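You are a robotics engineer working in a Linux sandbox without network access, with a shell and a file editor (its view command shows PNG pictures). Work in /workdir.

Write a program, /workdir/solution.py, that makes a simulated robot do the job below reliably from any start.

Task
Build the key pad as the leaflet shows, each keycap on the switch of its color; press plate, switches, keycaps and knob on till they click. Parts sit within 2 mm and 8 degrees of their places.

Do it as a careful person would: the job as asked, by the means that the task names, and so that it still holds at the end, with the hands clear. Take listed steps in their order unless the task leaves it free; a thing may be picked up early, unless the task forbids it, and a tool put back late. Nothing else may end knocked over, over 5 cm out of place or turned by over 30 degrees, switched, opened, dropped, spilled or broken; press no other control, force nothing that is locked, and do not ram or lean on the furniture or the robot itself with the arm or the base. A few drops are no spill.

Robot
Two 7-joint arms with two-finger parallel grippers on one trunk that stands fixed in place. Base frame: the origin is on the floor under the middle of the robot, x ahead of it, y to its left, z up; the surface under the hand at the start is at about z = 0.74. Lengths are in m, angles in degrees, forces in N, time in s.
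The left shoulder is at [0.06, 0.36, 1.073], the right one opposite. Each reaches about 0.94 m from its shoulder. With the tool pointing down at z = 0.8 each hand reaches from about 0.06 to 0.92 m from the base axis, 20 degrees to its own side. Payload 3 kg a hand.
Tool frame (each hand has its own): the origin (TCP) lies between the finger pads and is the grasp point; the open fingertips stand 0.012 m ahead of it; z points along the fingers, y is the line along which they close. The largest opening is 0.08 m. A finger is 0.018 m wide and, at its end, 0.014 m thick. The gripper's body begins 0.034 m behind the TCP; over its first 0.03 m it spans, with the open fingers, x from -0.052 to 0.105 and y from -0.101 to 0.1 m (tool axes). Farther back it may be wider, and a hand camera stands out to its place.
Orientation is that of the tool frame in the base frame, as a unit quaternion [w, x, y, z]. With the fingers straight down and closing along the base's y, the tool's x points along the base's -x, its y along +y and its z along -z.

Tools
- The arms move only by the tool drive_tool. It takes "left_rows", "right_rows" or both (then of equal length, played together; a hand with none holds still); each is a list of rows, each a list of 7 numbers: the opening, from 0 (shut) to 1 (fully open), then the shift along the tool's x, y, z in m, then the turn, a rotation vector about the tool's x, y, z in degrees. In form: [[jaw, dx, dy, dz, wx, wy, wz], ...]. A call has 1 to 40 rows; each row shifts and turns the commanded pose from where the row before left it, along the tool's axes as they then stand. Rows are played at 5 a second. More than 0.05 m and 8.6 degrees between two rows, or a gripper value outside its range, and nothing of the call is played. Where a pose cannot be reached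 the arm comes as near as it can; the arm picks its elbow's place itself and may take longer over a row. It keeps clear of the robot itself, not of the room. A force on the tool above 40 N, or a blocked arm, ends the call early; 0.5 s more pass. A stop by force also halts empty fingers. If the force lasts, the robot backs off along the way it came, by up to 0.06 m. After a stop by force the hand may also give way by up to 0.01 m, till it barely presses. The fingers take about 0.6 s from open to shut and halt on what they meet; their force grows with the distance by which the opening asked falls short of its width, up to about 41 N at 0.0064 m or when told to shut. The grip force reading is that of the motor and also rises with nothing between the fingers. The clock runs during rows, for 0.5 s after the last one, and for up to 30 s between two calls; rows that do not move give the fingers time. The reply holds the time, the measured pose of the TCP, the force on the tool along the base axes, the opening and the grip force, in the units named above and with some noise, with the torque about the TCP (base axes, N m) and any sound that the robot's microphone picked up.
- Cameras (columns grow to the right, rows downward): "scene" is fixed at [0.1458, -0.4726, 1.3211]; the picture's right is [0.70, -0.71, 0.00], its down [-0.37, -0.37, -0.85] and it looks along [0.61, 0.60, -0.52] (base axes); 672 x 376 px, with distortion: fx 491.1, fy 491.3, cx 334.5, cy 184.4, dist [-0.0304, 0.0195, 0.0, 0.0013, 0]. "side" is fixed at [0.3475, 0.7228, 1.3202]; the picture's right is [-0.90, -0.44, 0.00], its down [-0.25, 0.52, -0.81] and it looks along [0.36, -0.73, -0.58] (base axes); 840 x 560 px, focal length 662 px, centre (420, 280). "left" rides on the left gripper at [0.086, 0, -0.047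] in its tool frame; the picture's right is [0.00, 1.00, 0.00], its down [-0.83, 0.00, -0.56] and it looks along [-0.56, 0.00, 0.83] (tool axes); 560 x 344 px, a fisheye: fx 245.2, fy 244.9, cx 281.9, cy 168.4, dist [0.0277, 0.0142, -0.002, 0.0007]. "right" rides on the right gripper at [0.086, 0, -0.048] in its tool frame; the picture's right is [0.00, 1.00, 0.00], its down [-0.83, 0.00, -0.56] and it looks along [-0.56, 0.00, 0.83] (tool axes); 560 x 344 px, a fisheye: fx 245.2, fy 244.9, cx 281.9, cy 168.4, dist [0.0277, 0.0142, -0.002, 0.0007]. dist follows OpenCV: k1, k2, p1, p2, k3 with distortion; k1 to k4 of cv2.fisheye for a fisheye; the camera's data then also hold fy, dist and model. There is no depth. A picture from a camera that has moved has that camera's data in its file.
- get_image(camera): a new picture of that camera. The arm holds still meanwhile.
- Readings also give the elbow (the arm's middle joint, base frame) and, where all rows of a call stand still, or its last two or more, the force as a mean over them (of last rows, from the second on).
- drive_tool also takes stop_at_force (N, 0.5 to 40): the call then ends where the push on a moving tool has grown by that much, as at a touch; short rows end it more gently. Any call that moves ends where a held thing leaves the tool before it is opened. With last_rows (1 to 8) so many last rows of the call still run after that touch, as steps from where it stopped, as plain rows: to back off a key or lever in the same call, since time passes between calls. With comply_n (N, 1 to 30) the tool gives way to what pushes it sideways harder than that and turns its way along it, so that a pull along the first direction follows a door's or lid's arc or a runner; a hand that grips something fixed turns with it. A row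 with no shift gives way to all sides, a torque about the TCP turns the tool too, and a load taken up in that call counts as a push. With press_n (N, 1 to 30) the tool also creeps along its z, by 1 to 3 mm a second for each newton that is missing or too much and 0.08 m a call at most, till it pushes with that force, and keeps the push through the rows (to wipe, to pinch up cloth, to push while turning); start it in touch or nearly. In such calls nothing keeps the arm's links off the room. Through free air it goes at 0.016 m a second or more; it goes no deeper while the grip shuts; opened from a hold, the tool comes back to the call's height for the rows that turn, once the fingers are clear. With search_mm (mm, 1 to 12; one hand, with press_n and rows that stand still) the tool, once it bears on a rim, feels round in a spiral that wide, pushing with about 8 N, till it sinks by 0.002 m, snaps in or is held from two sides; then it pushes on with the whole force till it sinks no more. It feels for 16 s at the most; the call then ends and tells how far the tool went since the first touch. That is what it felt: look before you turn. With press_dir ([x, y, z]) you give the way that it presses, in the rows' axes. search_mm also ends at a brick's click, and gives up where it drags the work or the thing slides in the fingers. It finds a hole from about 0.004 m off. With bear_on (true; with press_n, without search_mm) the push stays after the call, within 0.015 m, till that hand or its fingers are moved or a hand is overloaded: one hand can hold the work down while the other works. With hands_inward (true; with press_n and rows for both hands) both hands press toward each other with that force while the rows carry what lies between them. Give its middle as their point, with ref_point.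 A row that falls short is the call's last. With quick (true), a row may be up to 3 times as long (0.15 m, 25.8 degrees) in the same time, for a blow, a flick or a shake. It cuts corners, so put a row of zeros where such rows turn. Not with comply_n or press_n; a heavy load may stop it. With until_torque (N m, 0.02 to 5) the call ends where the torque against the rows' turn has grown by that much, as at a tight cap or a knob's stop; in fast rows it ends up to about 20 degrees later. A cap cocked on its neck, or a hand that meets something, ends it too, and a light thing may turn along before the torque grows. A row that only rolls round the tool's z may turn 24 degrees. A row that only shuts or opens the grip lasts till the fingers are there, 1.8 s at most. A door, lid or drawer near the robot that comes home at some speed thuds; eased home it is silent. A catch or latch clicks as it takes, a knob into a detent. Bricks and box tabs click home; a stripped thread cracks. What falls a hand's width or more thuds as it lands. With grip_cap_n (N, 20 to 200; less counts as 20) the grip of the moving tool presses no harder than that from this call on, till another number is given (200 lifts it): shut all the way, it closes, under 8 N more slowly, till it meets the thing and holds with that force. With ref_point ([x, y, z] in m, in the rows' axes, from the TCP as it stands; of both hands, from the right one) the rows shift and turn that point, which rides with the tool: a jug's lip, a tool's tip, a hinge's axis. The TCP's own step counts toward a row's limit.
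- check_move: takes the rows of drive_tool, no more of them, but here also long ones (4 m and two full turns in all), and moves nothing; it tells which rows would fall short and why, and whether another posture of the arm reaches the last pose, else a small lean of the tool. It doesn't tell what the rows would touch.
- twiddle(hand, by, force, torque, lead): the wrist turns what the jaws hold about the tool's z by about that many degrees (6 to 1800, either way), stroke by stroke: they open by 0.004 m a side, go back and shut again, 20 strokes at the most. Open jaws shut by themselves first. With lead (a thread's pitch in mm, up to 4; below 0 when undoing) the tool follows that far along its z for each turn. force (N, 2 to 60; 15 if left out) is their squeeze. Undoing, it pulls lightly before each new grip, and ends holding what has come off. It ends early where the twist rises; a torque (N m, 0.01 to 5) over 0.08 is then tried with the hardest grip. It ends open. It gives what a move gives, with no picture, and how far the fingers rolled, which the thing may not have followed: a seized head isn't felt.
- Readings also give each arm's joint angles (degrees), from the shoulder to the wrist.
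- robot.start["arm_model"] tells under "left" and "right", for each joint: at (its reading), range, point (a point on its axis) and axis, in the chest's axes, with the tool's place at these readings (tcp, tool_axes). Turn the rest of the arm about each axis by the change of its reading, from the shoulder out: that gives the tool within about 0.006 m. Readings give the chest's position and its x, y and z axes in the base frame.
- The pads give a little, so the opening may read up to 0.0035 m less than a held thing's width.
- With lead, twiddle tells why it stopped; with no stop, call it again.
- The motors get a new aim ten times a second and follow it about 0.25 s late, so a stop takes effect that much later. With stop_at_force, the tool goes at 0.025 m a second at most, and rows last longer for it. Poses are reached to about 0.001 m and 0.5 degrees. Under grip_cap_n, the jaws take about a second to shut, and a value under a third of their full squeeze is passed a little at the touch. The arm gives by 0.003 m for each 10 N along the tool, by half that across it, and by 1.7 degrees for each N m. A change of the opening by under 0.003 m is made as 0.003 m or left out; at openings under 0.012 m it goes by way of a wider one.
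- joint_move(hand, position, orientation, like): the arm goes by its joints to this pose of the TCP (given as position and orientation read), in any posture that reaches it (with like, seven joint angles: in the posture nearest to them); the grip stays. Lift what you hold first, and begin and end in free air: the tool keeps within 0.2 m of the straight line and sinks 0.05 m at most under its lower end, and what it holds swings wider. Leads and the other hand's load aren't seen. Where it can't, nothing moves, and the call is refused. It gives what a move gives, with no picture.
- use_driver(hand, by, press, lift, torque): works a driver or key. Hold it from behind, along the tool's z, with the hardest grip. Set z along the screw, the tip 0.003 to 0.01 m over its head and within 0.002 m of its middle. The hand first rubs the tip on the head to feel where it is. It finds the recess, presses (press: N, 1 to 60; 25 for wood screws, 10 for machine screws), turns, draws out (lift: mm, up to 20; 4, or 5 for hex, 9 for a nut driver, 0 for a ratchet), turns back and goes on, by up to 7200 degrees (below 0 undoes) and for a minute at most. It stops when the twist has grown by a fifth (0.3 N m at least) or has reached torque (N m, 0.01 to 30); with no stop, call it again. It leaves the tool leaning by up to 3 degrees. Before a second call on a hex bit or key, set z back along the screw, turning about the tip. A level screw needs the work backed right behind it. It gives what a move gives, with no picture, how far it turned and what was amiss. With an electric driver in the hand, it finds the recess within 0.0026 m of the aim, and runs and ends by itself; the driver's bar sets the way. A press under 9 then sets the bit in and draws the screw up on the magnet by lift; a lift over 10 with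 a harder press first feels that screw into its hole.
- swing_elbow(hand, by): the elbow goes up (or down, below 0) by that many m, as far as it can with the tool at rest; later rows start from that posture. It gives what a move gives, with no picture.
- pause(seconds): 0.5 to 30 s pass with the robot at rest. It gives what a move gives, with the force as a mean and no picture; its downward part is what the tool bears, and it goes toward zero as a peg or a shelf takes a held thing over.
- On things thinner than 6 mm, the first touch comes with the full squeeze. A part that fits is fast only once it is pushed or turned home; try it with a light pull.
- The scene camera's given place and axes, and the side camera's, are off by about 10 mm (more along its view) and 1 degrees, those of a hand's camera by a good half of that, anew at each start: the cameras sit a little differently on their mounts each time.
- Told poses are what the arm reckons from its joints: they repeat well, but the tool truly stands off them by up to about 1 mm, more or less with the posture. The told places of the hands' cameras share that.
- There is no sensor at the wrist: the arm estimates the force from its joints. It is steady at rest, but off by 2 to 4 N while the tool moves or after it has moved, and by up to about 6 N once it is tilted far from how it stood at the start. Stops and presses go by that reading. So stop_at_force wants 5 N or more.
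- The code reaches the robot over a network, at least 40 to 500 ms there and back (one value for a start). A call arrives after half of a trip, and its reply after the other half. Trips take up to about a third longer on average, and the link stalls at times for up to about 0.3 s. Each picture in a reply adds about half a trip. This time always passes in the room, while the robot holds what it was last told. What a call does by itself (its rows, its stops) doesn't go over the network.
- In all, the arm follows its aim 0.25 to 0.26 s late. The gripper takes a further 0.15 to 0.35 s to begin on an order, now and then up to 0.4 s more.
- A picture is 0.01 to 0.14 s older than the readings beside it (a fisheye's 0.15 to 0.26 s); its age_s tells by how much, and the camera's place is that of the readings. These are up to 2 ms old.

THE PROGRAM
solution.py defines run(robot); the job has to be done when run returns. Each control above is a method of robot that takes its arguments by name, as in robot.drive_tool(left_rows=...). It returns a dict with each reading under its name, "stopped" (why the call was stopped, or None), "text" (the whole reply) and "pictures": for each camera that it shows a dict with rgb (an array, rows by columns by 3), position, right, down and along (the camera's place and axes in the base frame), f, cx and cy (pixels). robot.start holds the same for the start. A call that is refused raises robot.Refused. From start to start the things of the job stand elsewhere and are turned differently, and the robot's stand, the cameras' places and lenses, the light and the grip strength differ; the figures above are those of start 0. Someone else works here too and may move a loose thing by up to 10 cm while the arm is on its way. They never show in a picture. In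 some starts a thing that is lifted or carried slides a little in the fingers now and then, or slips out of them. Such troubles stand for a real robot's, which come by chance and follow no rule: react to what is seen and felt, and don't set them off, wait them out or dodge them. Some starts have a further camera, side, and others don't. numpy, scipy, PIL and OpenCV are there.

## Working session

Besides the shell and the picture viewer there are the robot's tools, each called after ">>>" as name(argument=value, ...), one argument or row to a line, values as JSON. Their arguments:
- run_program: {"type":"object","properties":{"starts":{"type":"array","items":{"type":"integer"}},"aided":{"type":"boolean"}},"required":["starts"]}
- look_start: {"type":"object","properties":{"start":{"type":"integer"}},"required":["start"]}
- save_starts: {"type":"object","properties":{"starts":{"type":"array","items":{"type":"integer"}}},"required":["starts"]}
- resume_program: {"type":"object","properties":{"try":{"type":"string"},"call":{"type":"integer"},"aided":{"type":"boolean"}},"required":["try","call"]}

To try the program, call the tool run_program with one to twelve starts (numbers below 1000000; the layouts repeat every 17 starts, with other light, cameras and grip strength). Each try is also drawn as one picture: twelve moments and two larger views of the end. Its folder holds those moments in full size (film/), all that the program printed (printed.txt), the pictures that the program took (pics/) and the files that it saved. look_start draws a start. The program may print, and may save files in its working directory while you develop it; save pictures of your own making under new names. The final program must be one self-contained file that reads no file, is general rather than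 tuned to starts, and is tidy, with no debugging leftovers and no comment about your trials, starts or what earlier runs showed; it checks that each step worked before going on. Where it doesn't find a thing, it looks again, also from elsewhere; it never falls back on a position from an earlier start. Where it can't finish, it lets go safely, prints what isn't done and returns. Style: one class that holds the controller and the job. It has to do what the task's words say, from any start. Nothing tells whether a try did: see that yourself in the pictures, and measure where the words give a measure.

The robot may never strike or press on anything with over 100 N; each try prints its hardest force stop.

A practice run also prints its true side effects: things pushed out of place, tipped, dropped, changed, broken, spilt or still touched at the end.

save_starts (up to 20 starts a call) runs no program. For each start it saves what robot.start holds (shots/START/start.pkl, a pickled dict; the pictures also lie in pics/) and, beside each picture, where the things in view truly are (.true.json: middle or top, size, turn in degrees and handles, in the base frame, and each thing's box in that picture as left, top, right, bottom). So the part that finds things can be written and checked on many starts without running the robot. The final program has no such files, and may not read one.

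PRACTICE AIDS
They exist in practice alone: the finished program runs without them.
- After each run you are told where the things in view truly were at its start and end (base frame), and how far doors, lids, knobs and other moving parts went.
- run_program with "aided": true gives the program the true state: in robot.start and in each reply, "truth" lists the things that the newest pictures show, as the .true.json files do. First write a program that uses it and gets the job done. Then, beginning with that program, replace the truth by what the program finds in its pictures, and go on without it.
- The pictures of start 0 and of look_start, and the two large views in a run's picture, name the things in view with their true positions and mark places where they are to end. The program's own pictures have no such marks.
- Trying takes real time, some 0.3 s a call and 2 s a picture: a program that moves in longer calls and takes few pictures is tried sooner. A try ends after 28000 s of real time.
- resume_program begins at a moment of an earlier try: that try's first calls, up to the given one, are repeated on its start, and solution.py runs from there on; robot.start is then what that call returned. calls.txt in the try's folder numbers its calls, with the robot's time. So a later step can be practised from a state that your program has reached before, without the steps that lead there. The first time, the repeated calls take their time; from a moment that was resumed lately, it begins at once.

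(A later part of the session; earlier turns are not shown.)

```bash
cd /workdir; cat dev/tr.sh; cat dev/t_truth.py; cat dev/logged.py; wc -l runs/075_start20/trace.txt; grep -n -i "pop\|snap\|force\|trouble" runs/075_start20/trace.txt | cut -c1-220 | head -60
```

```text
#!/bin/bash
# tr.sh run [from-call] [lines] [m]  (m: with motion lines)
f=/workdir/runs/$1/trace.txt
awk -v a=${2:-0} '{ if ($1 ~ /^[0-9]+$/) on=($1>=a); if (on) print }' $f | if [ -z "$4" ]; then grep -v ' \. [lr] '; else cat; fi | grep -v '< plan_grip' | sed -E 's/ +/ /g' | cut -c1-190 | head -${3:-40}
import sys,pickle,glob,numpy as np
from tl import *
for run in sys.argv[1:]:
    logs=sum([pickle.load(open(f,'rb'))['log'] for f in sorted(glob.glob(f'/workdir/runs/{run}/log*.pkl'))],[])
    last=None
    for k,l in enumerate(logs):
        T=l['truth']
        if 'base' not in T or 'board' not in T: continue
        def f(n): return np.array(T[n]['centre'])*1e3
        R=rot('z',T['base']['yaw'])
        s=' '.join('%s %s y%.0f'%(n,((f(n)-f('base'))@R).round(1),wrap(T[n]['yaw']-T['base']['yaw'],180)) for n in('board','plate') if n in T)
        if s!=last and l['pad']=='plate': print(k,l['call'],l['todo'][:1],f('base'),s)
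        last=s


import pickle,time,traceback,functools
np.set_printoptions(suppress=True,linewidth=170,precision=2)
def tbody(t):
    n=t['name'];p=np.array(t['centre'],float);R=rot('z',t['yaw'])
    if n=='switch plate': p[2]=t['foot_top_z'][1];return body('plate',p,R)
    if n=='pad circuit board': p[2]-=.0098;return body('board',p,R)
    p[2]=t['foot_top_z'][0]
    if n=='pad base': return body('base',p,R)
    if n=='volume knob': return body('knob',p,R)
    return body(n.split()[1],p,R,n.split()[0])
def show(b,tag=''): print('  ',tag,b.name,b.p*1e3,'yaw %.1f tilt %.1f score %.2f'%(yaw_of(b.R),tilt_of(b.R),b.score),flush=True)
class Spy:
    def __init__(s,robot,owner): s.r=robot;s.o=owner;s.start=robot.start;s.Refused=robot.Refused;s.n=0
    def __getattr__(s,k):
        def f(**kw):
            r=getattr(s.r,k)(**kw);s.n+=1;s.o.note(r);return r
        return f
class Logged(KeyPadBuilder):
    def __init__(s,robot):
        s.log=[];s.truth={};s.tag='';s.lines=[];s.depth=0;super().__init__(Spy(robot,s));s.note(robot.start)
    def note(s,r):
        for t in r.get('truth',[]) or []: s.truth[tbody(t).name]=t
    def say(s,*a):
        s.lines.append('%4d %4d %5.0f '%(s.robot.n,len(s.log),s.readings['t'])+'  '*s.depth+' '.join(map(str,a)))
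    def state(s): return pickle.loads(pickle.dumps(dict(things=s.things,held=s.arm.held,pad=s.pad,colours=s.colours,todo=s.todo,arms={a.name:(a.mount,a.level,a.jaw) for a in s.arms},builder=s.builder.name,arm=s.arm.name,readings={k:v for k,v in s.readings.items() if k!='pictures'})))
    def look(s):
        r=s.call('get_image',camera=s.arm.name);pic=r['pictures'][s.arm.name]
        s.log.append(dict(tag=s.tag,picture=pic,tool=s.tool(),width=s.width(),mount=s.arm.mount.copy(),truth=dict(s.truth),t=s.readings['t'],call=s.robot.n,**s.state()))
        return s.hand_view(pic)
    def play(s,poses,rest,**kw):
        try: return super().play(poses,rest,**kw)
        finally:
            r=s.readings;h=[l[:40] for l in r['text'].splitlines() if l.startswith('heard')]
            s.say('.',s.arm.name[0],len(poses),s.tool().p*1e3,'F',s.force().round(1),'w%.1f'%(s.width()*1e3),h or '',(r['stopped'] or '')[:60])
    def call(s,control,**kw):
        r=super().call(control,**kw)
        if control not in('drive_tool','get_image'): s.say('*',control,kw.get('hand'),np.array(s.readings[s.arm.name+'_joint angles']).round(),'->',np.array(r[s.arm.name+'_joint angles']).round(),(np.array(r[s.arm.name+'_position'])-s.tool().p)*1e3)
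        return r
    def attempt(s,step,*a):
        import io,contextlib
        with contextlib.redirect_stdout(io.StringIO()) as o: r=super().attempt(step,*a)
        o=o.getvalue()
        if step!=s.recover:
            s.same=s.same+1 if o and o==s.last else 0;s.last=o
        if o and not s.same: print(s.robot.n,o.replace('Trouble: the ','').strip())
        if s.same>3 or s.robot.n>s.cap: raise KeyError('repeats')
        return r
    same=0;last='';cap=1400
    def save(s):
        for k in range(0,max(len(s.log),1),40): pickle.dump(dict(log=s.log[k:k+40],mounts={a.name:a.mount for a in s.arms}),open('log%02d.pkl'%(k//40),'wb'))
        open('trace.txt','w').write('\n'.join(s.lines)+'\n')
def brief(x):
    if isinstance(x,Record) and hasattr(x,'kind'): return '<%s %s y%.1f t%.1f s%.2f>'%(x.name,x.p*1e3,yaw_of(x.R),tilt_of(x.R),x.score)
    if isinstance(x,Record) and hasattr(x,'span'): return '<grip %s sq%d c%.1f o%.1f %s y%.0f l%.0f>'%(x.arm.name,x.square,x.cost,x.span*1e3,x.pose.p*1e3,yaw_and_lean(x.pose.R)[0],180-tilt_of(x.pose.R))
    if isinstance(x,Record): return getattr(x,'name','<>')
    if isinstance(x,(list,tuple)): return '['+', '.join(map(brief,x))+']'
    if callable(x): return 'f'
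    if isinstance(x,float): return '%.4g'%x
    if isinstance(x,np.ndarray): return str(x*1e3)
    return str(x)
def traced(name):
    f=getattr(KeyPadBuilder,name)
    def g(s,*a,**k):
        quiet=name in('plan_grip','plan_drop','track','match','check_hold','scan','is_seated','plan_drag','plan_shove')
        if not quiet: s.say('>',name,brief(a));s.tag=name
        s.depth+=1;t0=time.process_time()
        try: r=f(s,*a,**k)
        except Exception as e: s.depth-=1;s.say('!',name,repr(e));raise
        s.depth-=1;extra=''
        if name in('track','locate','calibrate'): extra=brief(s.things[a[0]])
        if name=='calibrate': extra+=' mount %s %s'%(s.arm.mount[:3]*1e3,np.degrees(s.arm.mount[3:]))
        if name=='scan': extra=''.join('\n'+' '*24+brief(s.things[n])+(' true %s t%d'%((tbody(s.truth[n]).p-s.things[n].p)*1e3,s.truth[n]['tilt']) if n in s.truth else '') for n in r)
        if name in('pick','check_hold'):
            h=s.arm.held;extra=brief(h)
            if name=='check_hold' and h.name in s.truth: extra+=' true %s t%d'%((tbody(s.truth[h.name]).p-s.tool().p)@s.tool().R*1e3,s.truth[h.name]['tilt'])
        if quiet or extra or r is not None: s.say('<',name,a[0] if quiet and a and isinstance(a[0],str) else '',brief(r) if name not in('scan','locate','calibrate','inspect') else '',extra,'(%.1fs)'%(time.process_time()-t0))
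        return r
    return g
for _n in 'survey match track locate calibrate read_leaflet scan inspect hunt plan_grip plan_drop pick take set_down push press feel_in check_hold line_up insert is_seated drag shove plan_shove plan_drag move_base make_room finish recover review centre_board correct_height'.split():
    if hasattr(KeyPadBuilder,_n): setattr(Logged,_n,traced(_n))
1671 runs/075_start20/trace.txt
168: 122   25   200         . l 1 [718.8 116.8 776.7] F [-3.7  0.6 21.6] w0.0 ['heard: snap'] 
257: 169   41   344     . l 12 [606.6 -60.4 761.3] F [-1.   0.1  1.3] w23.9  stopped in row 11 (left hand): the force on the tool changed
258: 170   41   346     . l 5 [606.7 -60.3 761.2] F [-0.4 -0.7  1.4] w23.9  stopped in row 4 (left hand): the force on the tool changed 
282: 186   42   371     . l 1 [732.3 161.6 779.6] F [ 2.2  2.8 16.2] w12.5 ['heard: snap'] 
305: 197   45   398     . l 12 [ 613.4 -125.2  761.3] F [-0.2 -0.6  1.5] w23.4  stopped in row 12 (left hand): the force on the tool changed
306: 198   45   400     . l 5 [ 613.5 -125.1  761.3] F [ 0.3 -0.1  1.8] w23.4  stopped in row 4 (left hand): the force on the tool changed 
338: 222   46   435     . l 1 [733.5 130.6 778.7] F [ 0.4 -1.4 25.4] w12.5 ['heard: snap'] 
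362: 236   49   462     . l 9 [ 656.6 -161.6  757.2] F [-2.5  1.   7. ] w23.7  stopped in row 11 (left hand): the force on the tool changed
395: 255   52   505     . l 12 [ 635.5 -117.7  756.2] F [-1.2  1.7  7.4] w23.1  stopped in row 14 (left hand): the force on the tool changed
425: 277   53   539     . l 1 [734.3 105.7 778.8] F [ 0.9  0.8 25.7] w12.5 ['heard: snap'] 
473: 305   57   594     . l 1 [700.6 155.7 778.5] F [ 1.6 -2.8 10.4] w12.5 ['heard: snap'] 
589: 375   71   753     . l 12 [622.7  84.1 752.3] F [-1.8  1.2  6.9] w23.7  stopped in row 14 (left hand): the force on the tool changed
590: 376   71   754     . l 2 [623.1  84.1 752.3] F [-0.3 -0.6 -0.1] w23.7  stopped in row 3 (left hand): the force on the tool changed 
614: 392   72   778     . l 1 [702.2 131.  778.8] F [ 0.6  1.7 16. ] w12.5 ['heard: snap'] 
656: 417   76   825     . l 5 [703.6 104.7 779.7] F [0.8 0.1 3.2] w12.5  stopped in row 7 (left hand): the force on the tool changed 
664: 423   76   832     . l 1 [703.4 104.8 778.5] F [-1.1  0.  15.8] w12.5 ['heard: snap'] 
688: 437   78   864     . r 7 [ 609.7 -177.6  761.5] F [-0.6 -2.2  1.3] w0.0  stopped in row 8 (right hand): the force on the tool changed
689: 438   78   866     . r 2 [ 609.6 -177.6  761.5] F [-3.3 -3.2  8. ] w0.0  stopped in row 4 (right hand): the force on the tool changed
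691: 440   78   868     . r 8 [ 609.1 -166.8  763.3] F [-0.5 -1.   0.6] w0.0  stopped in row 6 (right hand): the force on the tool changed
719: 458   81   907     . l 9 [ 606.4 -148.4  756.2] F [-2.5  1.5  6.4] w25.5  stopped in row 11 (left hand): the force on the tool changed
720: 459   81   908     . l 2 [ 606.4 -148.5  756.2] F [-2.2  1.1  5.8] w25.5  stopped in row 4 (left hand): the force on the tool changed 
745: 476   82   937     . l 1 [730.6 157.  785.3] F [-0.7 -1.4 13.4] w16.9 ['heard: snap'] 
770: 489   85   966     . l 9 [684.6 -82.3 756.2] F [ 1.2 -0.3  0.3] w25.7  stopped in row 10 (left hand): the force on the tool changed
771: 490   85   967     . l 2 [684.7 -82.4 756.2] F [-2.1  2.   6.3] w25.7  stopped in row 4 (left hand): the force on the tool changed 
798: 509   86   996     . l 1 [732.3 131.3 785.2] F [-3.5  2.9 24. ] w16.9 ['heard: snap'] 
837: 532   90  1035     . l 4 [733.9 103.7 787.1] F [ 0.4 -0.3  3.4] w16.9  stopped in row 6 (left hand): the force on the tool changed 
848: 541   90  1045     . l 1 [734.  103.9 785.5] F [-0.9 -0.4 24.9] w16.9 ['heard: snap'] 
904: 574   96  1115     . l 9 [637.6  37.5 752.2] F [ 1.4 -0.6  0.3] w25.7  stopped in row 10 (left hand): the force on the tool changed
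905: 575   96  1116     . l 3 [637.7  37.5 752.2] F [ 1.5 -0.5  0.3] w25.7  stopped in row 4 (left hand): the force on the tool changed 
923: 587   97  1138     . l 4 [699.7 154.8 786.9] F [-0.5  1.1  5.3] w16.9  stopped in row 6 (left hand): the force on the tool changed 
930: 592   97  1144     . l 1 [700.1 155.  785.8] F [-1.7  2.3 14. ] w16.9 ['heard: snap'] 
951: 604  100  1165     . l 9 [680.  -45.6 756.1] F [ 0.4 -0.9  0.3] w25.5  stopped in row 10 (left hand): the force on the tool changed
952: 605  100  1166     . l 3 [679.9 -45.7 756.1] F [ 0.7 -1.2  0.1] w25.5  stopped in row 4 (left hand): the force on the tool changed 
971: 616  101  1186     . l 0 [703.8 102.  787.8] F [ 1.5 -1.1 -0.2] w16.9 ['heard: pop'] 
972: 617  101  1187     . l 1 [703.9 101.8 787.2] F [ 0.7 -0.   2.5] w16.9 ['heard: snap'] 
973: 618  101  1188     . l 1 [704.  101.8 787.2] F [-0.7  0.6  5.5] w16.9 ['heard: pop'] 
976: 621  101  1192     . l 1 [703.6 101.9 785.9] F [-1.8 -0.2 13.9] w16.9 ['heard: snap'] 
1006: 641  104  1228     . l 9 [ 676.3 -126.7  756.3] F [-0.4 -0.6  1.1] w25.5  stopped in row 10 (left hand): the force on the tool changed
1007: 642  104  1230     . l 3 [ 676.4 -126.7  756.3] F [ 0.1 -0.1  1.1] w25.5  stopped in row 4 (left hand): the force on the tool changed 
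1068: 684  107  1308         . l 1 [699.3 129.  794.3] F [-0.8  1.3 20.7] w0.0 ['heard: snap'] 
1070: 686  107  1310         . l 1 [699.  129.1 793. ] F [-2.7  2.2 26.2] w0.0 ['heard: snap, pop'] 
1193: 764  124  1466     . l 4 [719.2  71.6 798.7] F [0.9 0.  0. ] w19.5  stopped in row 4 (left hand): the force on the tool changed 
1195: 766  124  1471     . l 3 [720.1  69.7 796.7] F [-0.3 -0.5  6.5] w19.5  stopped in row 5 (left hand): the force on the tool changed 
1211: 780  124  1489     . l 1 [720.1  69.2 787. ] F [-2.   2.2 25.2] w19.5 ['heard: snap'] 
1250: 813  126  1535       . l 1 [728.1 158.5 793.3] F [4.2 0.3 3.8] w9.1  stopped in row 2 (left hand): the force on the tool passed i
1283: 839  128  1571       . l 1 [730.5 132.  793.5] F [-0.1 -0.4  4.3] w0.0  stopped in row 2 (left hand): the force on the tool passed i
1318: 867  130  1610       . l 1 [732.5 106.  793.3] F [-1.3  1.2 39.7] w0.0  stopped in row 3 (left hand): the force on the tool passed i
1354: 896  132  1649       . l 1 [698.9 156.3 793.4] F [0.  0.2 5.8] w0.0  stopped in row 2 (left hand): the force on the tool passed i
1389: 924  134  1688       . l 1 [703.1 103.8 793.5] F [-2.6  1.5 40.2] w0.0  stopped in row 3 (left hand): the force on the tool passed i
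1422: 950  136  1724       . l 1 [701.4 129.9 793.3] F [-1.6 -0.4 38.8] w0.0  stopped in row 3 (left hand): the force on the tool passed i
1461: 982  138  1768       . l 1 [721.9  71.3 798. ] F [-1.8  1.3  5.1] w0.0  stopped in row 2 (left hand): the force on the tool passed i
1495:1009  140  1806       . l 1 [729.1 157.4 793.6] F [0.1 0.  4. ] w0.0  stopped in row 2 (left hand): the force on the tool passed i
1530:1037  142  1844       . l 1 [731.7 131.7 793.3] F [-0.8 -0.3  2.3] w0.0  stopped in row 2 (left hand): the force on the tool passed i
1565:1065  144  1883       . l 1 [733.8 105.6 793.5] F [-2.6  2.6 39.8] w0.0  stopped in row 3 (left hand): the force on the tool passed i
1600:1093  146  1921       . l 1 [700.1 155.1 793.4] F [-0.8  1.2 41.2] w0.0  stopped in row 3 (left hand): the force on the tool passed i
1635:1121  148  1960       . l 1 [704.1 102.8 793.4] F [-1.5  2.4 40.7] w0.0  stopped in row 3 (left hand): the force on the tool passed i
1663:1142  150  1990       . l 1 [701.6 128.3 793.2] F [-4.9  1.4 29.3] w0.0 ['heard: snap'] 
```

```bash
cd /workdir; cat src/h_job.py; cat src/e_move.py; sed -n 228,256p src/g_grasp.py
```

```text
    # ------------------------------------------------------------------------ the job

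    def prepare(self):
        """The builder gets to know its camera, the large parts with their tray, and the table's height."""
        views, name = self.calibrate("plate"), self.arm.name + " tray"
        trays = [body("tray", self.things[name].p, self.things[name].R @ rot("z", swing)) for swing in (0, 90)]
        for tray in trays:
            fit([tray], views, (15, 15, 3, 0.3, 0.3, 4), self.others(name), (24, 16, 12, 8, 5, 3, 2))
        self.things[name] = max(trays, key=lambda tray: tray.score)
        self.things[name].load = [body("ribs", 0 * UP)]
        self.locate("base", heading(self.things["base"].p - self.arm.shoulder))
        self.arm.level = self.things["table"].p[2] = self.things["base"].p[2]

    def orient(self):
        """The base is the same both ways round: the way that suits the arm better is taken."""
        base, costs = self.things["base"], []
        for _ in range(2):
            base.R = base.R @ rot("z", 180)
            grips = [self.plan_grip(name, self.arms) for name in ("board", "plate")]
            costs.append((sum(grip.cost if grip else 100 for grip in grips) + 60 * (not self.can_work_on(base)), base.R))
        base.R = min(costs, key=lambda cost: cost[0])[1]

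    def redo_board(self):
        """The board has to be put on anew: if the plate won't go on, it may have been pushed out of its seat."""
        base = self.things["base"]
        self.things["board"], base.load = with_load(base)[1], []
        self.todo.insert(0, "board")
        self.doubted = True

    def advance(self, name):
        """Makes the next step toward fitting a part: finding, taking, moving or righting it, putting it in."""
        held = self.arm.held
        if held and held.name == name and held.chances:
            self.insert()
        elif held:
            self.set_down()
            if held.name == "plate" and held.refused:
                self.redo_board()
        elif self.pad == "base" and not self.can_work_on(self.things["base"], STRETCH + 0.006):
            self.move_base()
        elif name in self.things:
            self.take(name)
        else:
            self.hunt(name)

    def review(self, part):
        """Presses a fitted part once more."""
        self.use(self.builder)
        self.locate(self.pad, heading(self.things[self.pad].p - self.arm.shoulder))
        self.press(part)

    def recover(self):
        """Draws the hand up if it is near something."""
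        if not self.is_free(self.tool(), self.obstacles(), passing=True):
            self.shift(25 * MM * UP, step=6 * MM)

    def attempt(self, step, *details):
        """Makes a step; tells whether it went well."""
        try:
            step(*details)
            return True
        except (RuntimeError, self.robot.Refused) as trouble:
            print(f"Trouble: {trouble}.")
            if step != self.recover:
                self.attempt(self.recover)
            return False

    def build(self):
        """Follows the leaflet's steps for as long as they succeed."""
        self.attempt(self.survey)
        for step in (self.prepare, self.read_leaflet):
            if not any(self.attempt(step) for _ in range(3)):
                return
        self.orient()
        # Of the second row's keycaps the middle one comes last: that leaves room for the fingers at the outer ones.
        self.todo = (["board", "plate"] + [f"{colour} switch" for colour in self.colours]
                     + [f"{self.colours[key]} keycap" for key in (0, 1, 2, 3, 5, 4)] + ["knob"])
        while self.todo and self.spent[self.todo[0]] < PATIENCE:
            self.spent[self.todo[0]] += 1
            self.attempt(self.advance, self.todo[0])
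        for part in [part for part in self.things[self.pad].load if part.kind in ("keycap", "knob")] * 2:
            if not self.todo and self.spare_clicks() < 0:
                self.attempt(self.review, part)

    def leave(self):
        """Sets down what is still held, clears the hand away and says how the job stands."""
        if self.arm.held:
            self.attempt(self.set_down)
        self.attempt(self.park)
        if self.todo:
            print(f"Not done: {', '.join(self.todo)}.")
        else:
            print("Not done: a part has come loose." if self.spare_clicks() < 0 else "The key pad is built.")


# ---------------------------------------------------------------------------- the robot and its job

class KeyPadBuilder:
    """Controls the robot and builds the key pad. A step that goes wrong raises RuntimeError."""

    def __init__(self, robot):
        self.robot = robot
        self.readings = dict(robot.start)
        self.arms = [describe_arm(name, robot.start) for name in ("left", "right")]
        self.arm = self.builder = self.arms[0]
        self.things = {"table": body("table", TABLE * UP)}
        self.pad = "base"
        self.colours = []
        self.todo = ["the whole pad"]
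        self.bad_grips, self.tries, self.doubted = [], 0, False
        self.clicks, self.pops, self.spent = 0, 0, Counter()
        self.chance = np.random.default_rng(0)

    # ------------------------------------------------------------------------ moving

    def tool(self):
        w, x, y, z = self.readings[self.arm.name + "_orientation"]
        return body("tool", self.readings[self.arm.name + "_position"], Rotation.from_quat([x, y, z, w]).as_matrix())

    def width(self):
        return self.readings[self.arm.name + "_gripper_width"]

    def force(self):
        name = self.arm.name
        return np.array(self.readings.get(name + "_mean force", self.readings[name + "_ft_force"]))

    def call(self, control, **arguments):
        """Uses one of the robot's controls; counts the clicks of parts going home and the pops of parts coming loose."""
        reply = getattr(self.robot, control)(**arguments)
        heard = " ".join(line for line in reply["text"].splitlines() if line.startswith("heard"))
        self.clicks += heard.count("snap") + heard.count("click")
        self.pops += heard.count("pop")
        return reply

    def play(self, poses, rest, **options):
        """Drives the hand through the poses, then rests for some rows; tells whether a force stopped it."""
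        rows, last = [], self.tool()
        for pose in poses + [poses[-1] if poses else last] * rest:
            step = relative(pose, last)
            rows.append([self.arm.jaw, *step.p.tolist(), *np.degrees(turn_of(step.R)).tolist()])
            last = pose
        for first in range(0, len(rows), 40):
            self.readings = self.call("drive_tool", **{self.arm.name + "_rows": rows[first:first + 40]}, **options)
            stopped = self.readings["stopped"]
            if stopped and "left the tool" in stopped:
                self.note_loss()
            if stopped:
                return True
        return False

    def note_loss(self):
        """The held part has left the fingers: it is to be looked for under them."""
        if self.arm.held:
            part = placed(self.arm.held, self.tool())
            self.things[part.name] = body(part.kind, [*part.p[:2], TABLE + 3 * MM], rot("z", yaw_of(part.R)), part.colour)
            self.arm.held = None
            raise RuntimeError(f"the {part.name} has slipped out of the fingers")

    def go(self, goal, step=10 * MM, rest=2, **options):
        """A short straight move. It is made in whole millimetres, as the arm rounds its aim to them."""
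        start = self.tool()
        R = goal.R if norm(turn_of(start.R.T @ goal.R)) > 0.007 else start.R
        end = body("tool", start.p + np.round(goal.p - start.p, 3), R)
        return self.play(between(self.arm, start, end, step, 6), rest, **options)

    def shift(self, way, **options):
        tool = self.tool()
        return self.go(body("tool", tool.p + way, tool.R), **options)

    def settle(self, goal):
        """Comes as near to a pose as the arm can aim."""
        for leeway in (0.6, 0.6, 0.6, 0.7, 0.8, 1):
            if self.go(goal, 5 * MM):
                raise RuntimeError("the hand has met something on its way")
            if np.abs(self.tool().p - goal.p).max() < leeway * MM:
                return

    def set_jaw(self, opening, rest=5):
        self.arm.jaw = float(np.clip(opening / OPENING, 0, 1))
        self.play([], rest)

    def obstacles(self, *but):
        return stack(boxes_of(*(part for name, thing in self.things.items() if name not in but
                                for part in with_load(thing))))

    def in_reach(self, arm, pose, obstacles, stretch=STRETCH, passing=False):
        """Whether an arm can take a pose, or just pass it, with its links and the gripper's body clear of everything."""
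        if is_too_far(arm, pose, stretch):
            return False
        stand = posture(arm, pose)
        return (stand.stretch < stretch and (passing or stand.bend > 0.05 and arm.twist[0] + 8 < stand.twist < arm.twist[1] - 8)
                and clearance([box(pose, *corners) for corners in HAND_BULK] + stand.links, obstacles, 5 * MM) > 4 * MM)

    def held_boxes(self, pose):
        return boxes_of(placed(self.arm.held, pose)) if self.arm.held else []

    def front_boxes(self, pose, play):
        """The room that the fingers take if they open by some play, with what they hold."""
        return finger_boxes(pose, self.width(), self.width() + play) + self.held_boxes(pose)

    def is_free(self, pose, obstacles, passing=False):
        """Whether the hand can take or pass a pose, with room to spare for its fingers and what they hold."""
        boxes = self.front_boxes(pose, max(self.arm.jaw * OPENING - self.width(), 0))
        return (lowest(boxes) > TABLE + 25 * MM and clearance(boxes, obstacles, 8 * MM) > 7 * MM
                and self.in_reach(self.arm, pose, obstacles, STRETCH + 0.012 * passing, passing))

    def raise_elbow(self):
        """The elbow strays as the hand turns: this brings it back up, clear of the leaflet."""
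        if norm(self.readings[self.arm.name + "_elbow"] - posture(self.arm, self.tool()).elbow) > 40 * MM:
            self.readings = self.call("swing_elbow", hand=self.arm.name, by=0.3)

    def travel(self, goal, rest=4):
        """Goes up as far as is needed, across, and down to a pose."""
        arm, start, obstacles = self.arm, self.tool(), self.obstacles()
        turning = abs(posture(arm, goal).twist - posture(arm, start).twist) > 45
        for level in np.arange(min(start.p[2], goal.p[2]), PARK[2] + 0.05, 8 * MM):
            a, b = (body("tool", [*pose.p[:2], max(pose.p[2], level)], pose.R) for pose in (start, goal))
            if all(self.is_free(pose, obstacles, passing=True) for pose in between(arm, a, b, 10 * MM, 6)[::-1]):
                break
        else:
            raise RuntimeError("there is no free way for the hand")
        stops = [start, raised(a, 0.03 * turning), raised(b, 0.03 * turning), goal]
        legs = [between(arm, first, last, 0.015 if arm.held else 0.035, 7.5) + [last]
                if norm(last.p - first.p) > 1e-4 or first is stops[1] else [] for first, last in zip(stops, stops[1:])]
        for poses, rows in ((legs[0] + legs[1], 1), (legs[2], rest - 1)) if turning else ((sum(legs, []), rest - 1),):
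            if self.play(poses, rows):
                raise RuntimeError("the hand has met something on its way")
            if rows == 1:
                self.raise_elbow()
        miss = relative(self.tool(), goal)
        if norm(miss.p) > 6 * MM or norm(turn_of(miss.R)) > 0.05:
            raise RuntimeError("the hand has not reached its aim")

    def park(self):
        self.travel(body("tool", PARK * [1, self.arm.side, 1], TOOL_DOWN), rest=2)

    def use(self, arm):
        """Lets one arm work; the other one makes room."""
        if arm is not self.arm:
            self.park()
            self.arm = arm
            self.things["table"].p[2] = arm.level or TABLE
        if check.score < 0.4 and part.kind in HEART:
            raise RuntimeError(f"the {name} is not where it was")
        fit([part], views + [last], (1, 1, 1, 0, 0, 2), self.others(name), (3, 2, 1.5))
        pose = placed(hand, part)
        self.bad_grips.append(pose)
        self.settle(raised(pose, 12 * MM))
        standing = part.kind in HEART and tilt_of(part.R) < 5
        height = lowest(finger_boxes(pose, 0, 0)) - part.p[2]
        deeper = height + 3 * MM if standing else grip.deeper
        touch = self.lower(raised(pose, -deeper)) - deeper
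        if touch > 1.5 * MM:
            raise RuntimeError(f"a finger has met something beside the {name}")
        if standing:
            error = (touch + height) * (-2.2 * MM < touch + height < 3.6 * MM)
            part.p[2] += error
            self.settle(raised(pose, error))
        self.set_jaw(grip.width - SQUEEZE, 6)
        if not self.arm.jaw * OPENING + MM < self.width() < grip.width + 1.5 * MM:
            self.set_jaw(grip.span)
            raise RuntimeError(f"the fingers have not taken hold of the {name}")
        self.bad_grips, self.tries, self.doubted = [], 0, False
        self.arm.held = gripped(self.things.pop(name), self.tool(), grip.middle)
        self.arm.held.chances, self.arm.held.refused = grip.square * (2 if part.kind in HEART else 3), False
        self.shift(24 * MM * UP, step=6 * MM)
        self.set_jaw(0, 3)
        if self.width() < 0.6 * grip.width:
            self.note_loss()

    def shove(self, name):
```

```bash
cd /workdir/dev; python t_truth.py 075_start20 | cut -c1-200; cd ..; sed -n 110,175p runs/075_start20/trace.txt | cut -c1-170
```

```text
25 128 ['red switch'] [720. 118. 754.] board [ 0.  0. 16.] y0 plate [0. 0. 9.] y0
42 191 ['yellow switch'] [719. 118. 754.] board [ 0.1  1.  16. ] y0 plate [0. 0. 9.] y0
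46 227 ['blue switch'] [719. 118. 754.] board [ 0.  0. 16.] y0 plate [0. 0. 9.] y0
53 283 ['green switch'] [718. 118. 754.] board [ 0.1  1.  16. ] y0 plate [0. 0. 9.] y0
57 310 ['orange switch'] [718. 118. 754.] board [-0.9  1.1 16. ] y0 plate [0. 0. 9.] y0
72 398 ['purple switch'] [718. 118. 754.] board [-1.   0.1 16. ] y0 plate [0. 0. 9.] y0
76 430 ['red keycap'] [718. 118. 754.] board [ 0.  0. 16.] y0 plate [0. 0. 9.] y0
82 482 ['yellow keycap'] [718. 118. 754.] board [ 0.1  1.  16. ] y0 plate [0. 0. 9.] y0
97 598 ['purple keycap'] [718. 116. 754.] board [ 0.  0. 16.] y1 plate [0. 0. 9.] y0
101 633 ['orange keycap'] [717. 117. 754.] board [ 2.1  0.9 15. ] y1 plate [0. 0. 9.] y0
105 671 ['orange keycap'] [716. 118. 754.] board [ 2.  -0.2 15. ] y0 plate [0. 0. 9.] y0
126 817 [] [716. 118. 754.] board [ 2.1  0.8 15. ] y0 plate [0. 0. 9.] y0
130 871 [] [716. 118. 754.] board [ 2.1  0.8 15. ] y0 plate [0.1 1.  9. ] y0
132 900 [] [717. 118. 754.] board [ 2.  -0.2 15. ] y0 plate [0. 0. 9.] y0
136 954 [] [717. 118. 754.] board [ 2.  -0.2 15. ] y0 plate [ 1.  -0.1  9. ] y0
140 1013 [] [717. 117. 754.] board [ 2.1  0.8 15. ] y0 plate [0.1 1.  9. ] y0
142 1041 [] [717. 117. 754.] board [ 2.1  0.9 15. ] y1 plate [0.1 1.  9. ] y0
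144 1069 [] [718. 117. 754.] board [ 2.  -0.1 15. ] y1 plate [0. 0. 9.] y0
  74   23   128     . l 5 [720.3 117.4 782.5] F [0.2 0.6 1. ] w57.2  
  75   23   130     . l 1 [719.5 116.6 781.4] F [0.3 0.7 0.8] w57.2  
  76   23   131     . l 1 [719.5 118.2 781.6] F [0.1 0.4 0.1] w57.2  
  77   23   132     . l 1 [719.5 116.7 781.1] F [0.1 1.1 0.3] w57.2  
  78   23   133     . l 1 [719.5 118.3 782. ] F [ 0.5  0.8 -0.3] w57.2  
  79   23   134     . l 1 [719.6 116.8 782.2] F [ 0.5  1.  -0.7] w57.2  
  80   23   138     . l 12 [719.7 117.3 772. ] F [0.9 0.3 1.8] w57.2  
  81   23   139     . l 1 [719.7 117.3 772.1] F [1.1 0.1 1.4] w57.2  
  81   23   139   < feel_in  True  (0.0s)
  82   23   140   . l 0 [719.7 117.3 772.1] F [0.8 0.1 1.1] w63.2  
  83   23   142   . l 5 [719.5 117.  800.5] F [-0.   0.4  0.5] w63.2  
  83   23   142 > take [plate]
  83   23   142   < plan_grip plate <grip left sq1 c2.8 o66.0 [719.05 117.09 773.83] y-87 l0>  (0.1s)
  83   23   142   > locate [plate, -86.96]
  84   23   144     . l 3 [684.9 105.4 850.7] F [ 0.1  0.6 -0.1] w80.1  
  85   24   144     < match plate <plate [718.98 117.01 765.3 ] y-87.0 t0.1 s0.98>  (0.3s)
  86   24   147     . l 3 [754.  109.4 850.3] F [-0.5 -0.6  0.5] w80.1  
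  87   25   147     < track plate True <plate [718.99 117.18 765.16] y-87.0 t0.2 s0.99> (0.0s)
  87   25   147   < locate   <plate [718.99 117.18 765.16] y-87.0 t0.2 s0.99> (0.4s)
  87   25   147   < is_seated plate True  (0.0s)
  87   25   147   > finish [plate]
  87   25   147     > centre_board []
  88   25   149       . l 4 [723.2  37.5 790.9] F [-0.2  0.   1.7] w0.0  
  89   25   151       . l 3 [723.   37.3 780.6] F [0.  1.3 1.1] w0.0  
  90   25   153       . l 7 [723.   37.3 769.2] F [ 0.2 -0.1 -0.2] w0.0  
  91   25   156       . l 9 [723.   43.1 768.9] F [ 1.2 -3.4  0.1] w0.0  
  92   25   157       . l 1 [722.8  42.  769. ] F [ 0.3 -0.1  0.6] w0.0  
  93   25   159       . l 4 [722.6  42.3 791.1] F [-0.   0.3 -1.4] w0.0  
  94   25   162       . l 10 [715.7 197.4 790.4] F [ 0.2 -0.1 -1.7] w0.0  
  95   25   164       . l 2 [715.  196.5 781.6] F [-0.4 -0.3 -1. ] w0.0  
  96   25   165       . l 1 [714.8 198.1 780.7] F [-0.7 -0.3 -0.4] w0.0  
  97   25   166       . l 1 [714.6 196.7 780.6] F [-0.9 -0.6 -0.3] w0.0  
  98   25   169       . l 7 [714.5 197.  768.7] F [-0.5  0.6  0. ] w0.0  
  99   25   171       . l 6 [714.7 192.5 768.8] F [-0.2  1.7  0.4] w0.0  
 100   25   172       . l 1 [715.1 195.3 768.8] F [ 0.1  0.6 -0.3] w0.0  
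 101   25   174       . l 4 [715.3 195.3 791. ] F [-1.  -1.7  0.1] w0.0  
 101   25   174     > press [<plate [718.99 117.18 765.16] y-87.0 t0.2 s0.99>]
 102   25   176       . l 4 [718.7 116.8 796.6] F [-0.   0.7  0. ] w0.0  
 103   25   178       . l 4 [718.7 116.7 780. ] F [-0.7  0.6 -0.1] w0.0  
 104   25   179       . l 1 [718.8 116.7 781. ] F [-0.9  0.1 -0.7] w0.0  
 104   25   179       > push [<tool [718.99 117.18 776.61] y93.0 t180.0 s0.00>, 1]
 105   25   180         . l 0 [718.8 116.7 780.9] F [-0.9  0.2 -0.8] w0.0  
 106   25   181         . l 1 [718.5 116.5 780. ] F [-1.   0.2 -0.4] w0.0  
 107   25   183         . l 1 [718.7 117.  779.1] F [-1.2  0.4 -0.2] w0.0  
 108   25   184         . l 1 [718.6 116.7 778.3] F [-0.9  0.4 -0.2] w0.0  
 109   25   185         . l 1 [718.6 116.7 778.2] F [-1.   0.5  1.8] w0.0  
 110   25   186         . l 1 [718.8 116.7 778.1] F [-1.6  0.9  4.3] w0.0  
 111   25   187         . l 1 [719.  116.6 778.1] F [-2.1  1.   6.1] w0.0  
 112   25   188         . l 1 [719.  116.7 778.1] F [-1.3  0.1  7.3] w0.0  
 113   25   190         . l 1 [719.1 116.6 778. ] F [-4.6  2.  10.1] w0.0  
 114   25   191         . l 1 [719.1 116.7 778. ] F [-1.3  1.1 10.8] w0.0  
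 115   25   192         . l 1 [719.1 116.7 778. ] F [-2.2  1.5 12.7] w0.0  
 116   25   193         . l 1 [719.1 116.7 778. ] F [-3.1  1.9 14.6] w0.0  
 117   25   194         . l 1 [719.  116.7 778. ] F [-0.2  1.5 15.2] w0.0  
 118   25   196         . l 1 [719.  116.6 777.9] F [-1.1  1.9 16.9] w0.0  
 119   25   197         . l 1 [719.1 116.6 777.9] F [-2.   2.3 18.8] w0.0  
 120   25   198         . l 1 [719.1 116.6 777.8] F [-2.6  0.2 20.3] w0.0  
 121   25   199         . l 1 [719.1 116.6 777.8] F [-2.6  0.2 20.2] w0.0  
 122   25   200         . l 1 [718.8 116.8 776.7] F [-3.7  0.6 21.6] w0.0 ['heard: snap'] 
 123   25   202         . l 4 [718.8 116.8 776.9] F [ 0.  -0.3  1.3] w0.0  
 123   25   202       < push  True  (0.1s)
 123   25   202       > correct_height [0.0002861]
 124   25   204       . l 5 [718.9 117.  804.9] F [ 0.4  0.2 -0.3] w0.0  
 124   25   204     < press  True  (0.1s)
 124   25   204 > hunt [red switch]
 125   25   209   . l 18 [ 558.4  519.6 1110.9] F [-0.7 -0.4  0.9] w0.0  
```

```bash
cd /workdir; sed -n 935,1080p runs/075_start20/trace.txt | cut -c1-170
```

```text
 595   97  1149 > take [purple keycap]
 595   97  1149   < plan_grip purple keycap <grip left sq1 c0.1 o26.0 [679.14 -45.47 758.47] y-74 l0>  (0.0s)
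 595   97  1149   > inspect [purple keycap, -74.41]
 596   97  1152     . l 14 [ 648.  -105.8  829.7] F [ 0.4  0.6 -1.2] w35.6  
 597   97  1154     . l 2 [ 649.7 -105.6  798.9] F [ 0.7 -0.2 -0.1] w35.6  
 599   98  1156     . l 4 [723.9 -58.8 798.5] F [-0.1 -1.1  0.1] w35.6  
 600   99  1156       < track right tray True <tray [689.16 -95.32 739.48] y-0.1 t0.3 s0.99> (0.0s)
 600   99  1156     < scan   
                        <purple keycap [679.39 -45.41 743.71] y15.5 t0.0 s0.80> true [0.61 0.41 0.29] t0 (1.7s)
 600   99  1156   < inspect    (1.8s)
 600   99  1156   < is_seated purple keycap False  (0.0s)
 600   99  1156   < plan_grip purple keycap <grip left sq1 c0.4 o26.0 [679.39 -45.41 758.11] y-75 l0>  (0.0s)
 600   99  1156   < plan_grip purple keycap <grip left sq1 c0.4 o26.0 [679.39 -45.41 758.11] y-75 l0>  (0.0s)
 600   99  1156   > pick [purple keycap, <grip left sq1 c0.4 o26.0 [679.39 -45.41 758.11] y-75 l0>, [<>, <>]]
 601   99  1160     . l 3 [679.7 -46.4 790.6] F [-1.1 -1.1  0.2] w25.5  
 603  100  1162     . l 5 [679.4 -44.8 769.6] F [ 0.9 -1.8 -0. ] w25.5  
 604  100  1165     . l 9 [680.  -45.6 756.1] F [ 0.4 -0.9  0.3] w25.5  stopped in row 10 (left hand): the force on the tool changed
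 605  100  1166     . l 3 [679.9 -45.7 756.1] F [ 0.7 -1.2  0.1] w25.5  stopped in row 4 (left hand): the force on the tool changed 
 606  100  1167     . l 1 [679.8 -45.4 758.5] F [ 0.5 -1.1 -0.4] w25.5  
 607  100  1170     . l 0 [679.8 -45.5 758.4] F [ 0.4 -1.1 -0.4] w17.2  
 608  100  1172     . l 5 [679.1 -45.5 781.9] F [ 0.4 -1.  -0.3] w17.2  
 609  100  1173     . l 0 [679.1 -45.5 781.9] F [ 0.4 -1.  -0.4] w16.9  
 609  100  1173   < pick  None <purple keycap [ 0.29 -0.   14.6 ] y90.0 t180.0 s0.00> (0.1s)
 609  100  1173 > insert []
 609  100  1173   > line_up []
 610  100  1177     . l 16 [703.  103.6 850.7] F [ 0.  -1.1 -0.3] w16.9  
 611  100  1179     . l 4 [703.6 102.9 820.7] F [ 0.6 -0.8  0.1] w16.9  
 612  101  1179     < check_hold  [<purple keycap [-1.38 -0.79 16.28] y90.5 t179.3 s0.00>, 0.7838] <purple keycap [ 0.29 -0.   14.6 ] y90.0 t180.0 s0.00> true [ 0.66 -0.0
 612  101  1179     < track plate True <plate [716.86 115.69 764.56] y-85.7 t0.1 s0.89> (0.1s)
 612  101  1179   < line_up  <tool [703.13 101.59 785.71] y-175.7 t179.8 s0.00>  (0.3s)
 612  101  1179   > feel_in [<tool [703.13 101.59 785.71] y-175.7 t179.8 s0.00>, False]
 613  101  1182     . l 6 [703.5 101.8 792.8] F [ 0.2 -0.5 -0. ] w16.9  
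 614  101  1184     . l 4 [704.5 102.2 787.2] F [0.2 0.  2.2] w16.9  
 615  101  1185     . l 1 [703.9 102.1 787.7] F [ 1.  -0.9 -0.1] w16.9  
 615  101  1185   < feel_in  True  (0.0s)
 615  101  1185   > push [<tool [703.13 101.59 785.71] y-175.7 t179.8 s0.00>]
 616  101  1186     . l 0 [703.8 102.  787.8] F [ 1.5 -1.1 -0.2] w16.9 ['heard: pop'] 
 617  101  1187     . l 1 [703.9 101.8 787.2] F [ 0.7 -0.   2.5] w16.9 ['heard: snap'] 
 618  101  1188     . l 1 [704.  101.8 787.2] F [-0.7  0.6  5.5] w16.9 ['heard: pop'] 
 619  101  1189     . l 1 [703.9 101.6 787.1] F [1.4 0.5 8.2] w16.9  
 620  101  1190     . l 1 [704.  101.6 786.9] F [-0.4  1.5 12. ] w16.9  
 621  101  1192     . l 1 [703.6 101.9 785.9] F [-1.8 -0.2 13.9] w16.9 ['heard: snap'] 
 622  101  1193     . l 1 [703.6 101.8 785.9] F [-1.1  0.7 16.8] w16.9  
 623  101  1194     . l 1 [703.5 101.9 785.9] F [-0.3 -0.3 19.8] w16.9  
 624  101  1195     . l 1 [703.6 101.9 785.9] F [-2.1  0.5 23.5] w16.9  
 625  101  1196     . l 1 [703.6 101.9 785.8] F [-2.   1.9 26.7] w16.9  
 626  101  1198     . l 1 [703.6 101.9 785.8] F [ 0.5 -0.5 28.9] w16.9  
 627  101  1199     . l 1 [703.7 101.9 785.5] F [-1.2  0.1 32.2] w16.9  
 628  101  1201     . l 6 [704.  101.8 785.6] F [ 0.8 -0.6 -0.4] w16.9  
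 628  101  1201   < push  True  (0.1s)
 629  101  1203   . l 0 [704.  102.4 785.6] F [ 1.3 -0.6  0. ] w18.7  
 630  101  1205   . l 5 [704.4 102.1 813.8] F [ 0.4 -0.6 -0.5] w18.7  
 630  101  1205 > take [orange keycap]
 630  101  1205   < plan_grip orange keycap <grip left sq1 c3.9 o26.0 [ 672.68 -124.04  758.26] y-29 l0>  (0.2s)
 630  101  1205   > inspect [orange keycap, -29.35]
 631  101  1209     . l 16 [ 630.9 -175.3  828.4] F [ 1.4 -1.9  0.6] w35.6  
 632  101  1211     . l 2 [ 631.7 -177.7  798.8] F [ 1.5 -1.8 -1.2] w35.6  
 634  102  1215     . l 16 [700.7 -85.8 829.1] F [ 1.2 -2.1 -0.8] w35.6  
 635  102  1216     . l 2 [700.8 -85.7 798.4] F [ 0.9 -1.9  0.3] w35.6  
 636  103  1216       < track right tray True <tray [689.35 -95.31 739.36] y-0.1 t0.2 s1.00> (0.0s)
 636  103  1216     < scan   
                        <orange keycap [ 676.75 -126.79  742.62] y60.7 t0.0 s0.89> true [0.25 0.79 1.38] t0
                        <knob [ 730.98 -161.92  744.61] y56.5 t0.0 s0.89> true [ 2.02 -0.08 -0.61] t0 (1.0s)
 636  103  1216   < inspect    (1.0s)
 636  103  1216   < is_seated orange keycap False  (0.0s)
 636  103  1216   < plan_grip orange keycap <grip left sq1 c14.2 o26.0 [ 676.75 -126.79  757.02] y-119 l0>  (0.2s)
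 636  103  1216   < plan_grip orange keycap <grip left sq1 c14.2 o26.0 [ 676.75 -126.79  757.02] y-119 l0>  (0.2s)
 636  103  1216   > pick [orange keycap, <grip left sq1 c14.2 o26.0 [ 676.75 -126.79  757.02] y-119 l0>, [<>, <>]]
 637  103  1222     . l 19 [ 676.9 -127.1  819.7] F [ 0.1 -0.9 -1.1] w25.5  
 638  103  1224     . l 2 [ 676.4 -126.3  788.8] F [-0.3 -1.2 -0.4] w25.5  
 640  104  1226     . l 4 [ 676.4 -126.5  769.6] F [ 0.6 -1.5 -0.1] w25.5  
 641  104  1228     . l 9 [ 676.3 -126.7  756.3] F [-0.4 -0.6  1.1] w25.5  stopped in row 10 (left hand): the force on the tool changed
 642  104  1230     . l 3 [ 676.4 -126.7  756.3] F [ 0.1 -0.1  1.1] w25.5  stopped in row 4 (left hand): the force on the tool changed 
 643  104  1231     . l 1 [ 676.5 -126.3  757.6] F [ 0.4 -0.8  0.7] w25.5  
 644  104  1232     . l 1 [ 676.6 -126.4  758.8] F [ 0.4 -1.2  0.8] w25.5  
 645  104  1234     . l 0 [ 676.6 -126.4  758.7] F [ 0.3 -1.2  0.8] w17.2  
 646  104  1236     . l 5 [ 676.4 -126.7  783.3] F [ 0.8 -1.3  0.1] w17.2  
 647  104  1238     . l 0 [ 676.5 -126.7  783.3] F [ 0.9 -1.3  0.1] w16.9  
 647  104  1238   < pick  None <orange keycap [-0.23  0.   14.7 ] y0.0 t180.0 s0.00> (0.1s)
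 647  104  1238 > insert []
 647  104  1238   > line_up []
 648  104  1243     . l 19 [697.2 127.9 820.4] F [ 0.8 -2.   0.8] w16.9  
 649  105  1243     < check_hold  [<orange keycap [ 0.45 -1.74 14.59] y4.6 t176.9 s0.00>, 0.7941] <orange keycap [-0.23  0.   14.7 ] y0.0 t180.0 s0.00> true [ 0.8  -1.49 
 649  105  1243     < track plate True <plate [716.15 116.57 764.35] y-85.6 t0.4 s0.81> (0.1s)
 649  105  1243   < line_up  <tool [696.47 128.19 785.3 ] y94.4 t165.2 s0.00>  (0.3s)
 649  105  1243   > feel_in [<tool [696.47 128.19 785.3 ] y94.4 t165.2 s0.00>, True]
 650  105  1246     . l 6 [696.2 127.4 794.9] F [ 1.9 -1.2  1.8] w16.9  
 651  105  1247     . l 1 [696.4 128.9 793.8] F [ 2.  -1.2  1.8] w16.9  
 652  105  1248     . l 1 [696.2 127.2 794.5] F [ 1.7 -0.2  1.5] w16.9  
 653  105  1249     . l 1 [696.3 128.8 794.7] F [ 1.4 -0.9  1.4] w16.9  
 654  105  1252     . l 6 [697.5 127.8 788.5] F [-0.2 -0.8  6.7] w16.9  
 655  105  1254     . l 11 [697.  128.2 788.6] F [ 1.4 -1.2  3.4] w16.9  
 656  105  1256     . l 3 [696.8 128.1 788.4] F [-0.8 -0.4  8.7] w16.9  
 657  105  1261     . l 19 [696.5 128.4 788.4] F [-0.3  0.4  7.3] w16.9  
 658  105  1262     . l 2 [696.5 128.3 788.3] F [-1.6  1.  10.8] w16.9  
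 659  105  1263     . l 1 [696.6 128.4 788.4] F [0.1 0.5 7.5] w16.9  
 659  105  1263   < feel_in  True  (0.0s)
 659  105  1263   > push [<tool [696.47 128.19 785.3 ] y94.4 t165.2 s0.00>]
 660  105  1264     . l 0 [696.6 128.4 788.4] F [0.  0.5 7.5] w16.9  
 661  105  1265     . l 1 [696.6 128.4 788.4] F [-0.8  0.7  9.1] w16.9  
 662  105  1267     . l 1 [696.5 128.3 788.2] F [-2.4  1.3 12.7] w16.9  
 663  105  1268     . l 1 [696.5 128.3 786.8] F [-1.1  0.5 14.2] w16.9  
 664  105  1269     . l 1 [696.6 128.2 786.4] F [-1.6  0.8 16.9] w16.6  
 665  105  1270     . l 1 [696.7 128.3 786.2] F [-2.7  1.3 19.1] w16.6  
 666  105  1272     . l 3 [696.8 128.4 786.7] F [0.3 0.4 6.4] w16.6  
 666  105  1272   < push  False  (0.0s)
 667  105  1274   . l 0 [696.8 128.5 787.7] F [ 1.4 -0.1  0.7] w18.7  
 668  105  1276   . l 5 [696.7 128.3 811.9] F [ 1.3 -1.2  1. ] w18.7  
 668  105  1276 > take [orange keycap]
 668  105  1276   < plan_grip orange keycap None  (0.9s)
 668  105  1276   > inspect [orange keycap, -19.87]
 669  105  1281     . l 13 [732.7  69.5 857.1] F [ 0.6 -0.7  0.2] w35.6  
 670  105  1282     . l 2 [732.3  69.2 828.3] F [ 1.6 -0.4  0.1] w35.6  
 672  106  1285     . l 4 [737.5 157.5 827.3] F [ 0.3 -0.8 -0.8] w35.6  
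 673  107  1285       < track left tray True <tray [695.86 309.07 742.65] y177.6 t0.2 s1.00> (0.0s)
 673  107  1285     < scan   
                        <orange keycap [699.15 128.93 772.17] y4.0 t0.0 s0.82> true [0.85 1.07 0.83] t0 (6.2s)
 673  107  1285   < inspect    (6.2s)
 673  107  1285     < track plate True <plate [715.03 117.34 764.34] y-85.4 t0.2 s0.81> (0.2s)
 673  107  1285   < is_seated orange keycap True  (0.2s)
 673  107  1285   > finish [orange keycap]
 673  107  1285     > press [<orange keycap [699.15 128.93 772.17] y4.0 t0.0 s0.82>]
 674  107  1294       . l 12 [699.3 129.1 842.6] F [ 0.6 -1.1 -0.4] w0.0  
 675  107  1296       . l 2 [698.5 129.4 813.6] F [ 1.2 -1.6 -0.7] w0.0  
 676  107  1298       . l 4 [699.1 128.9 797.1] F [ 0.8 -0.4  0.8] w0.0  
 677  107  1300       . l 2 [699.3 129.  794.6] F [ 0.7 -0.2  0.5] w0.0  
 677  107  1300       > push [<tool [699.01 129.05 793.14] y94.6 t180.0 s0.00>, 2]
 678  107  1300         . l 0 [699.3 129.1 794.6] F [ 0.7 -0.2  0.4] w0.0  
 679  107  1302         . l 1 [699.6 128.8 794.6] F [-0.8  0.2  4.2] w0.0  
 680  107  1303         . l 1 [699.7 128.8 794.5] F [-2.8  1.1  8. ] w0.0  
 681  107  1304         . l 1 [699.6 128.8 794.4] F [-0.8  1.  10.8] w0.0  
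 682  107  1305         . l 1 [699.6 128.8 794.3] F [-2.1  1.6 14.5] w0.0  
 683  107  1306         . l 1 [699.7 128.7 794.2] F [-3.9  2.4 18.3] w0.0  
 684  107  1308         . l 1 [699.3 129.  794.3] F [-0.8  1.3 20.7] w0.0 ['heard: snap'] 
 685  107  1309         . l 1 [699.3 129.  794.1] F [-1.7  1.4 23.9] w0.0  
 686  107  1310         . l 1 [699.  129.1 793. ] F [-2.7  2.2 26.2] w0.0 ['heard: snap, pop'] 
 687  107  1311         . l 1 [698.8 129.2 793. ] F [-0.8 -0.  28.4] w0.0  
 688  107  1312         . l 1 [698.9 129.2 792.9] F [-2.2  0.4 32. ] w0.0  
 689  107  1314         . l 5 [699.2 129.1 793.3] F [-0.6  0.3  3.1] w0.0  
 689  107  1314       < push  True  (0.0s)
 690  107  1316       . l 5 [699.5 128.8 820.3] F [-0.3 -1.2 -0.2] w0.0  
 690  107  1316     < press  True  (0.1s)
 690  107  1316 > take [knob]
 690  107  1316   < plan_grip knob <grip left sq0 c23.6 o28.8 [ 730.29 -160.53  765.7 ] y-63 l28>  (0.1s)
 690  107  1316   > inspect [knob, -63.5]
 691  107  1320     . l 10 [ 641.9 -159.5  803.8] F [ 0.9 -0.4  0.1] w35.9  
```

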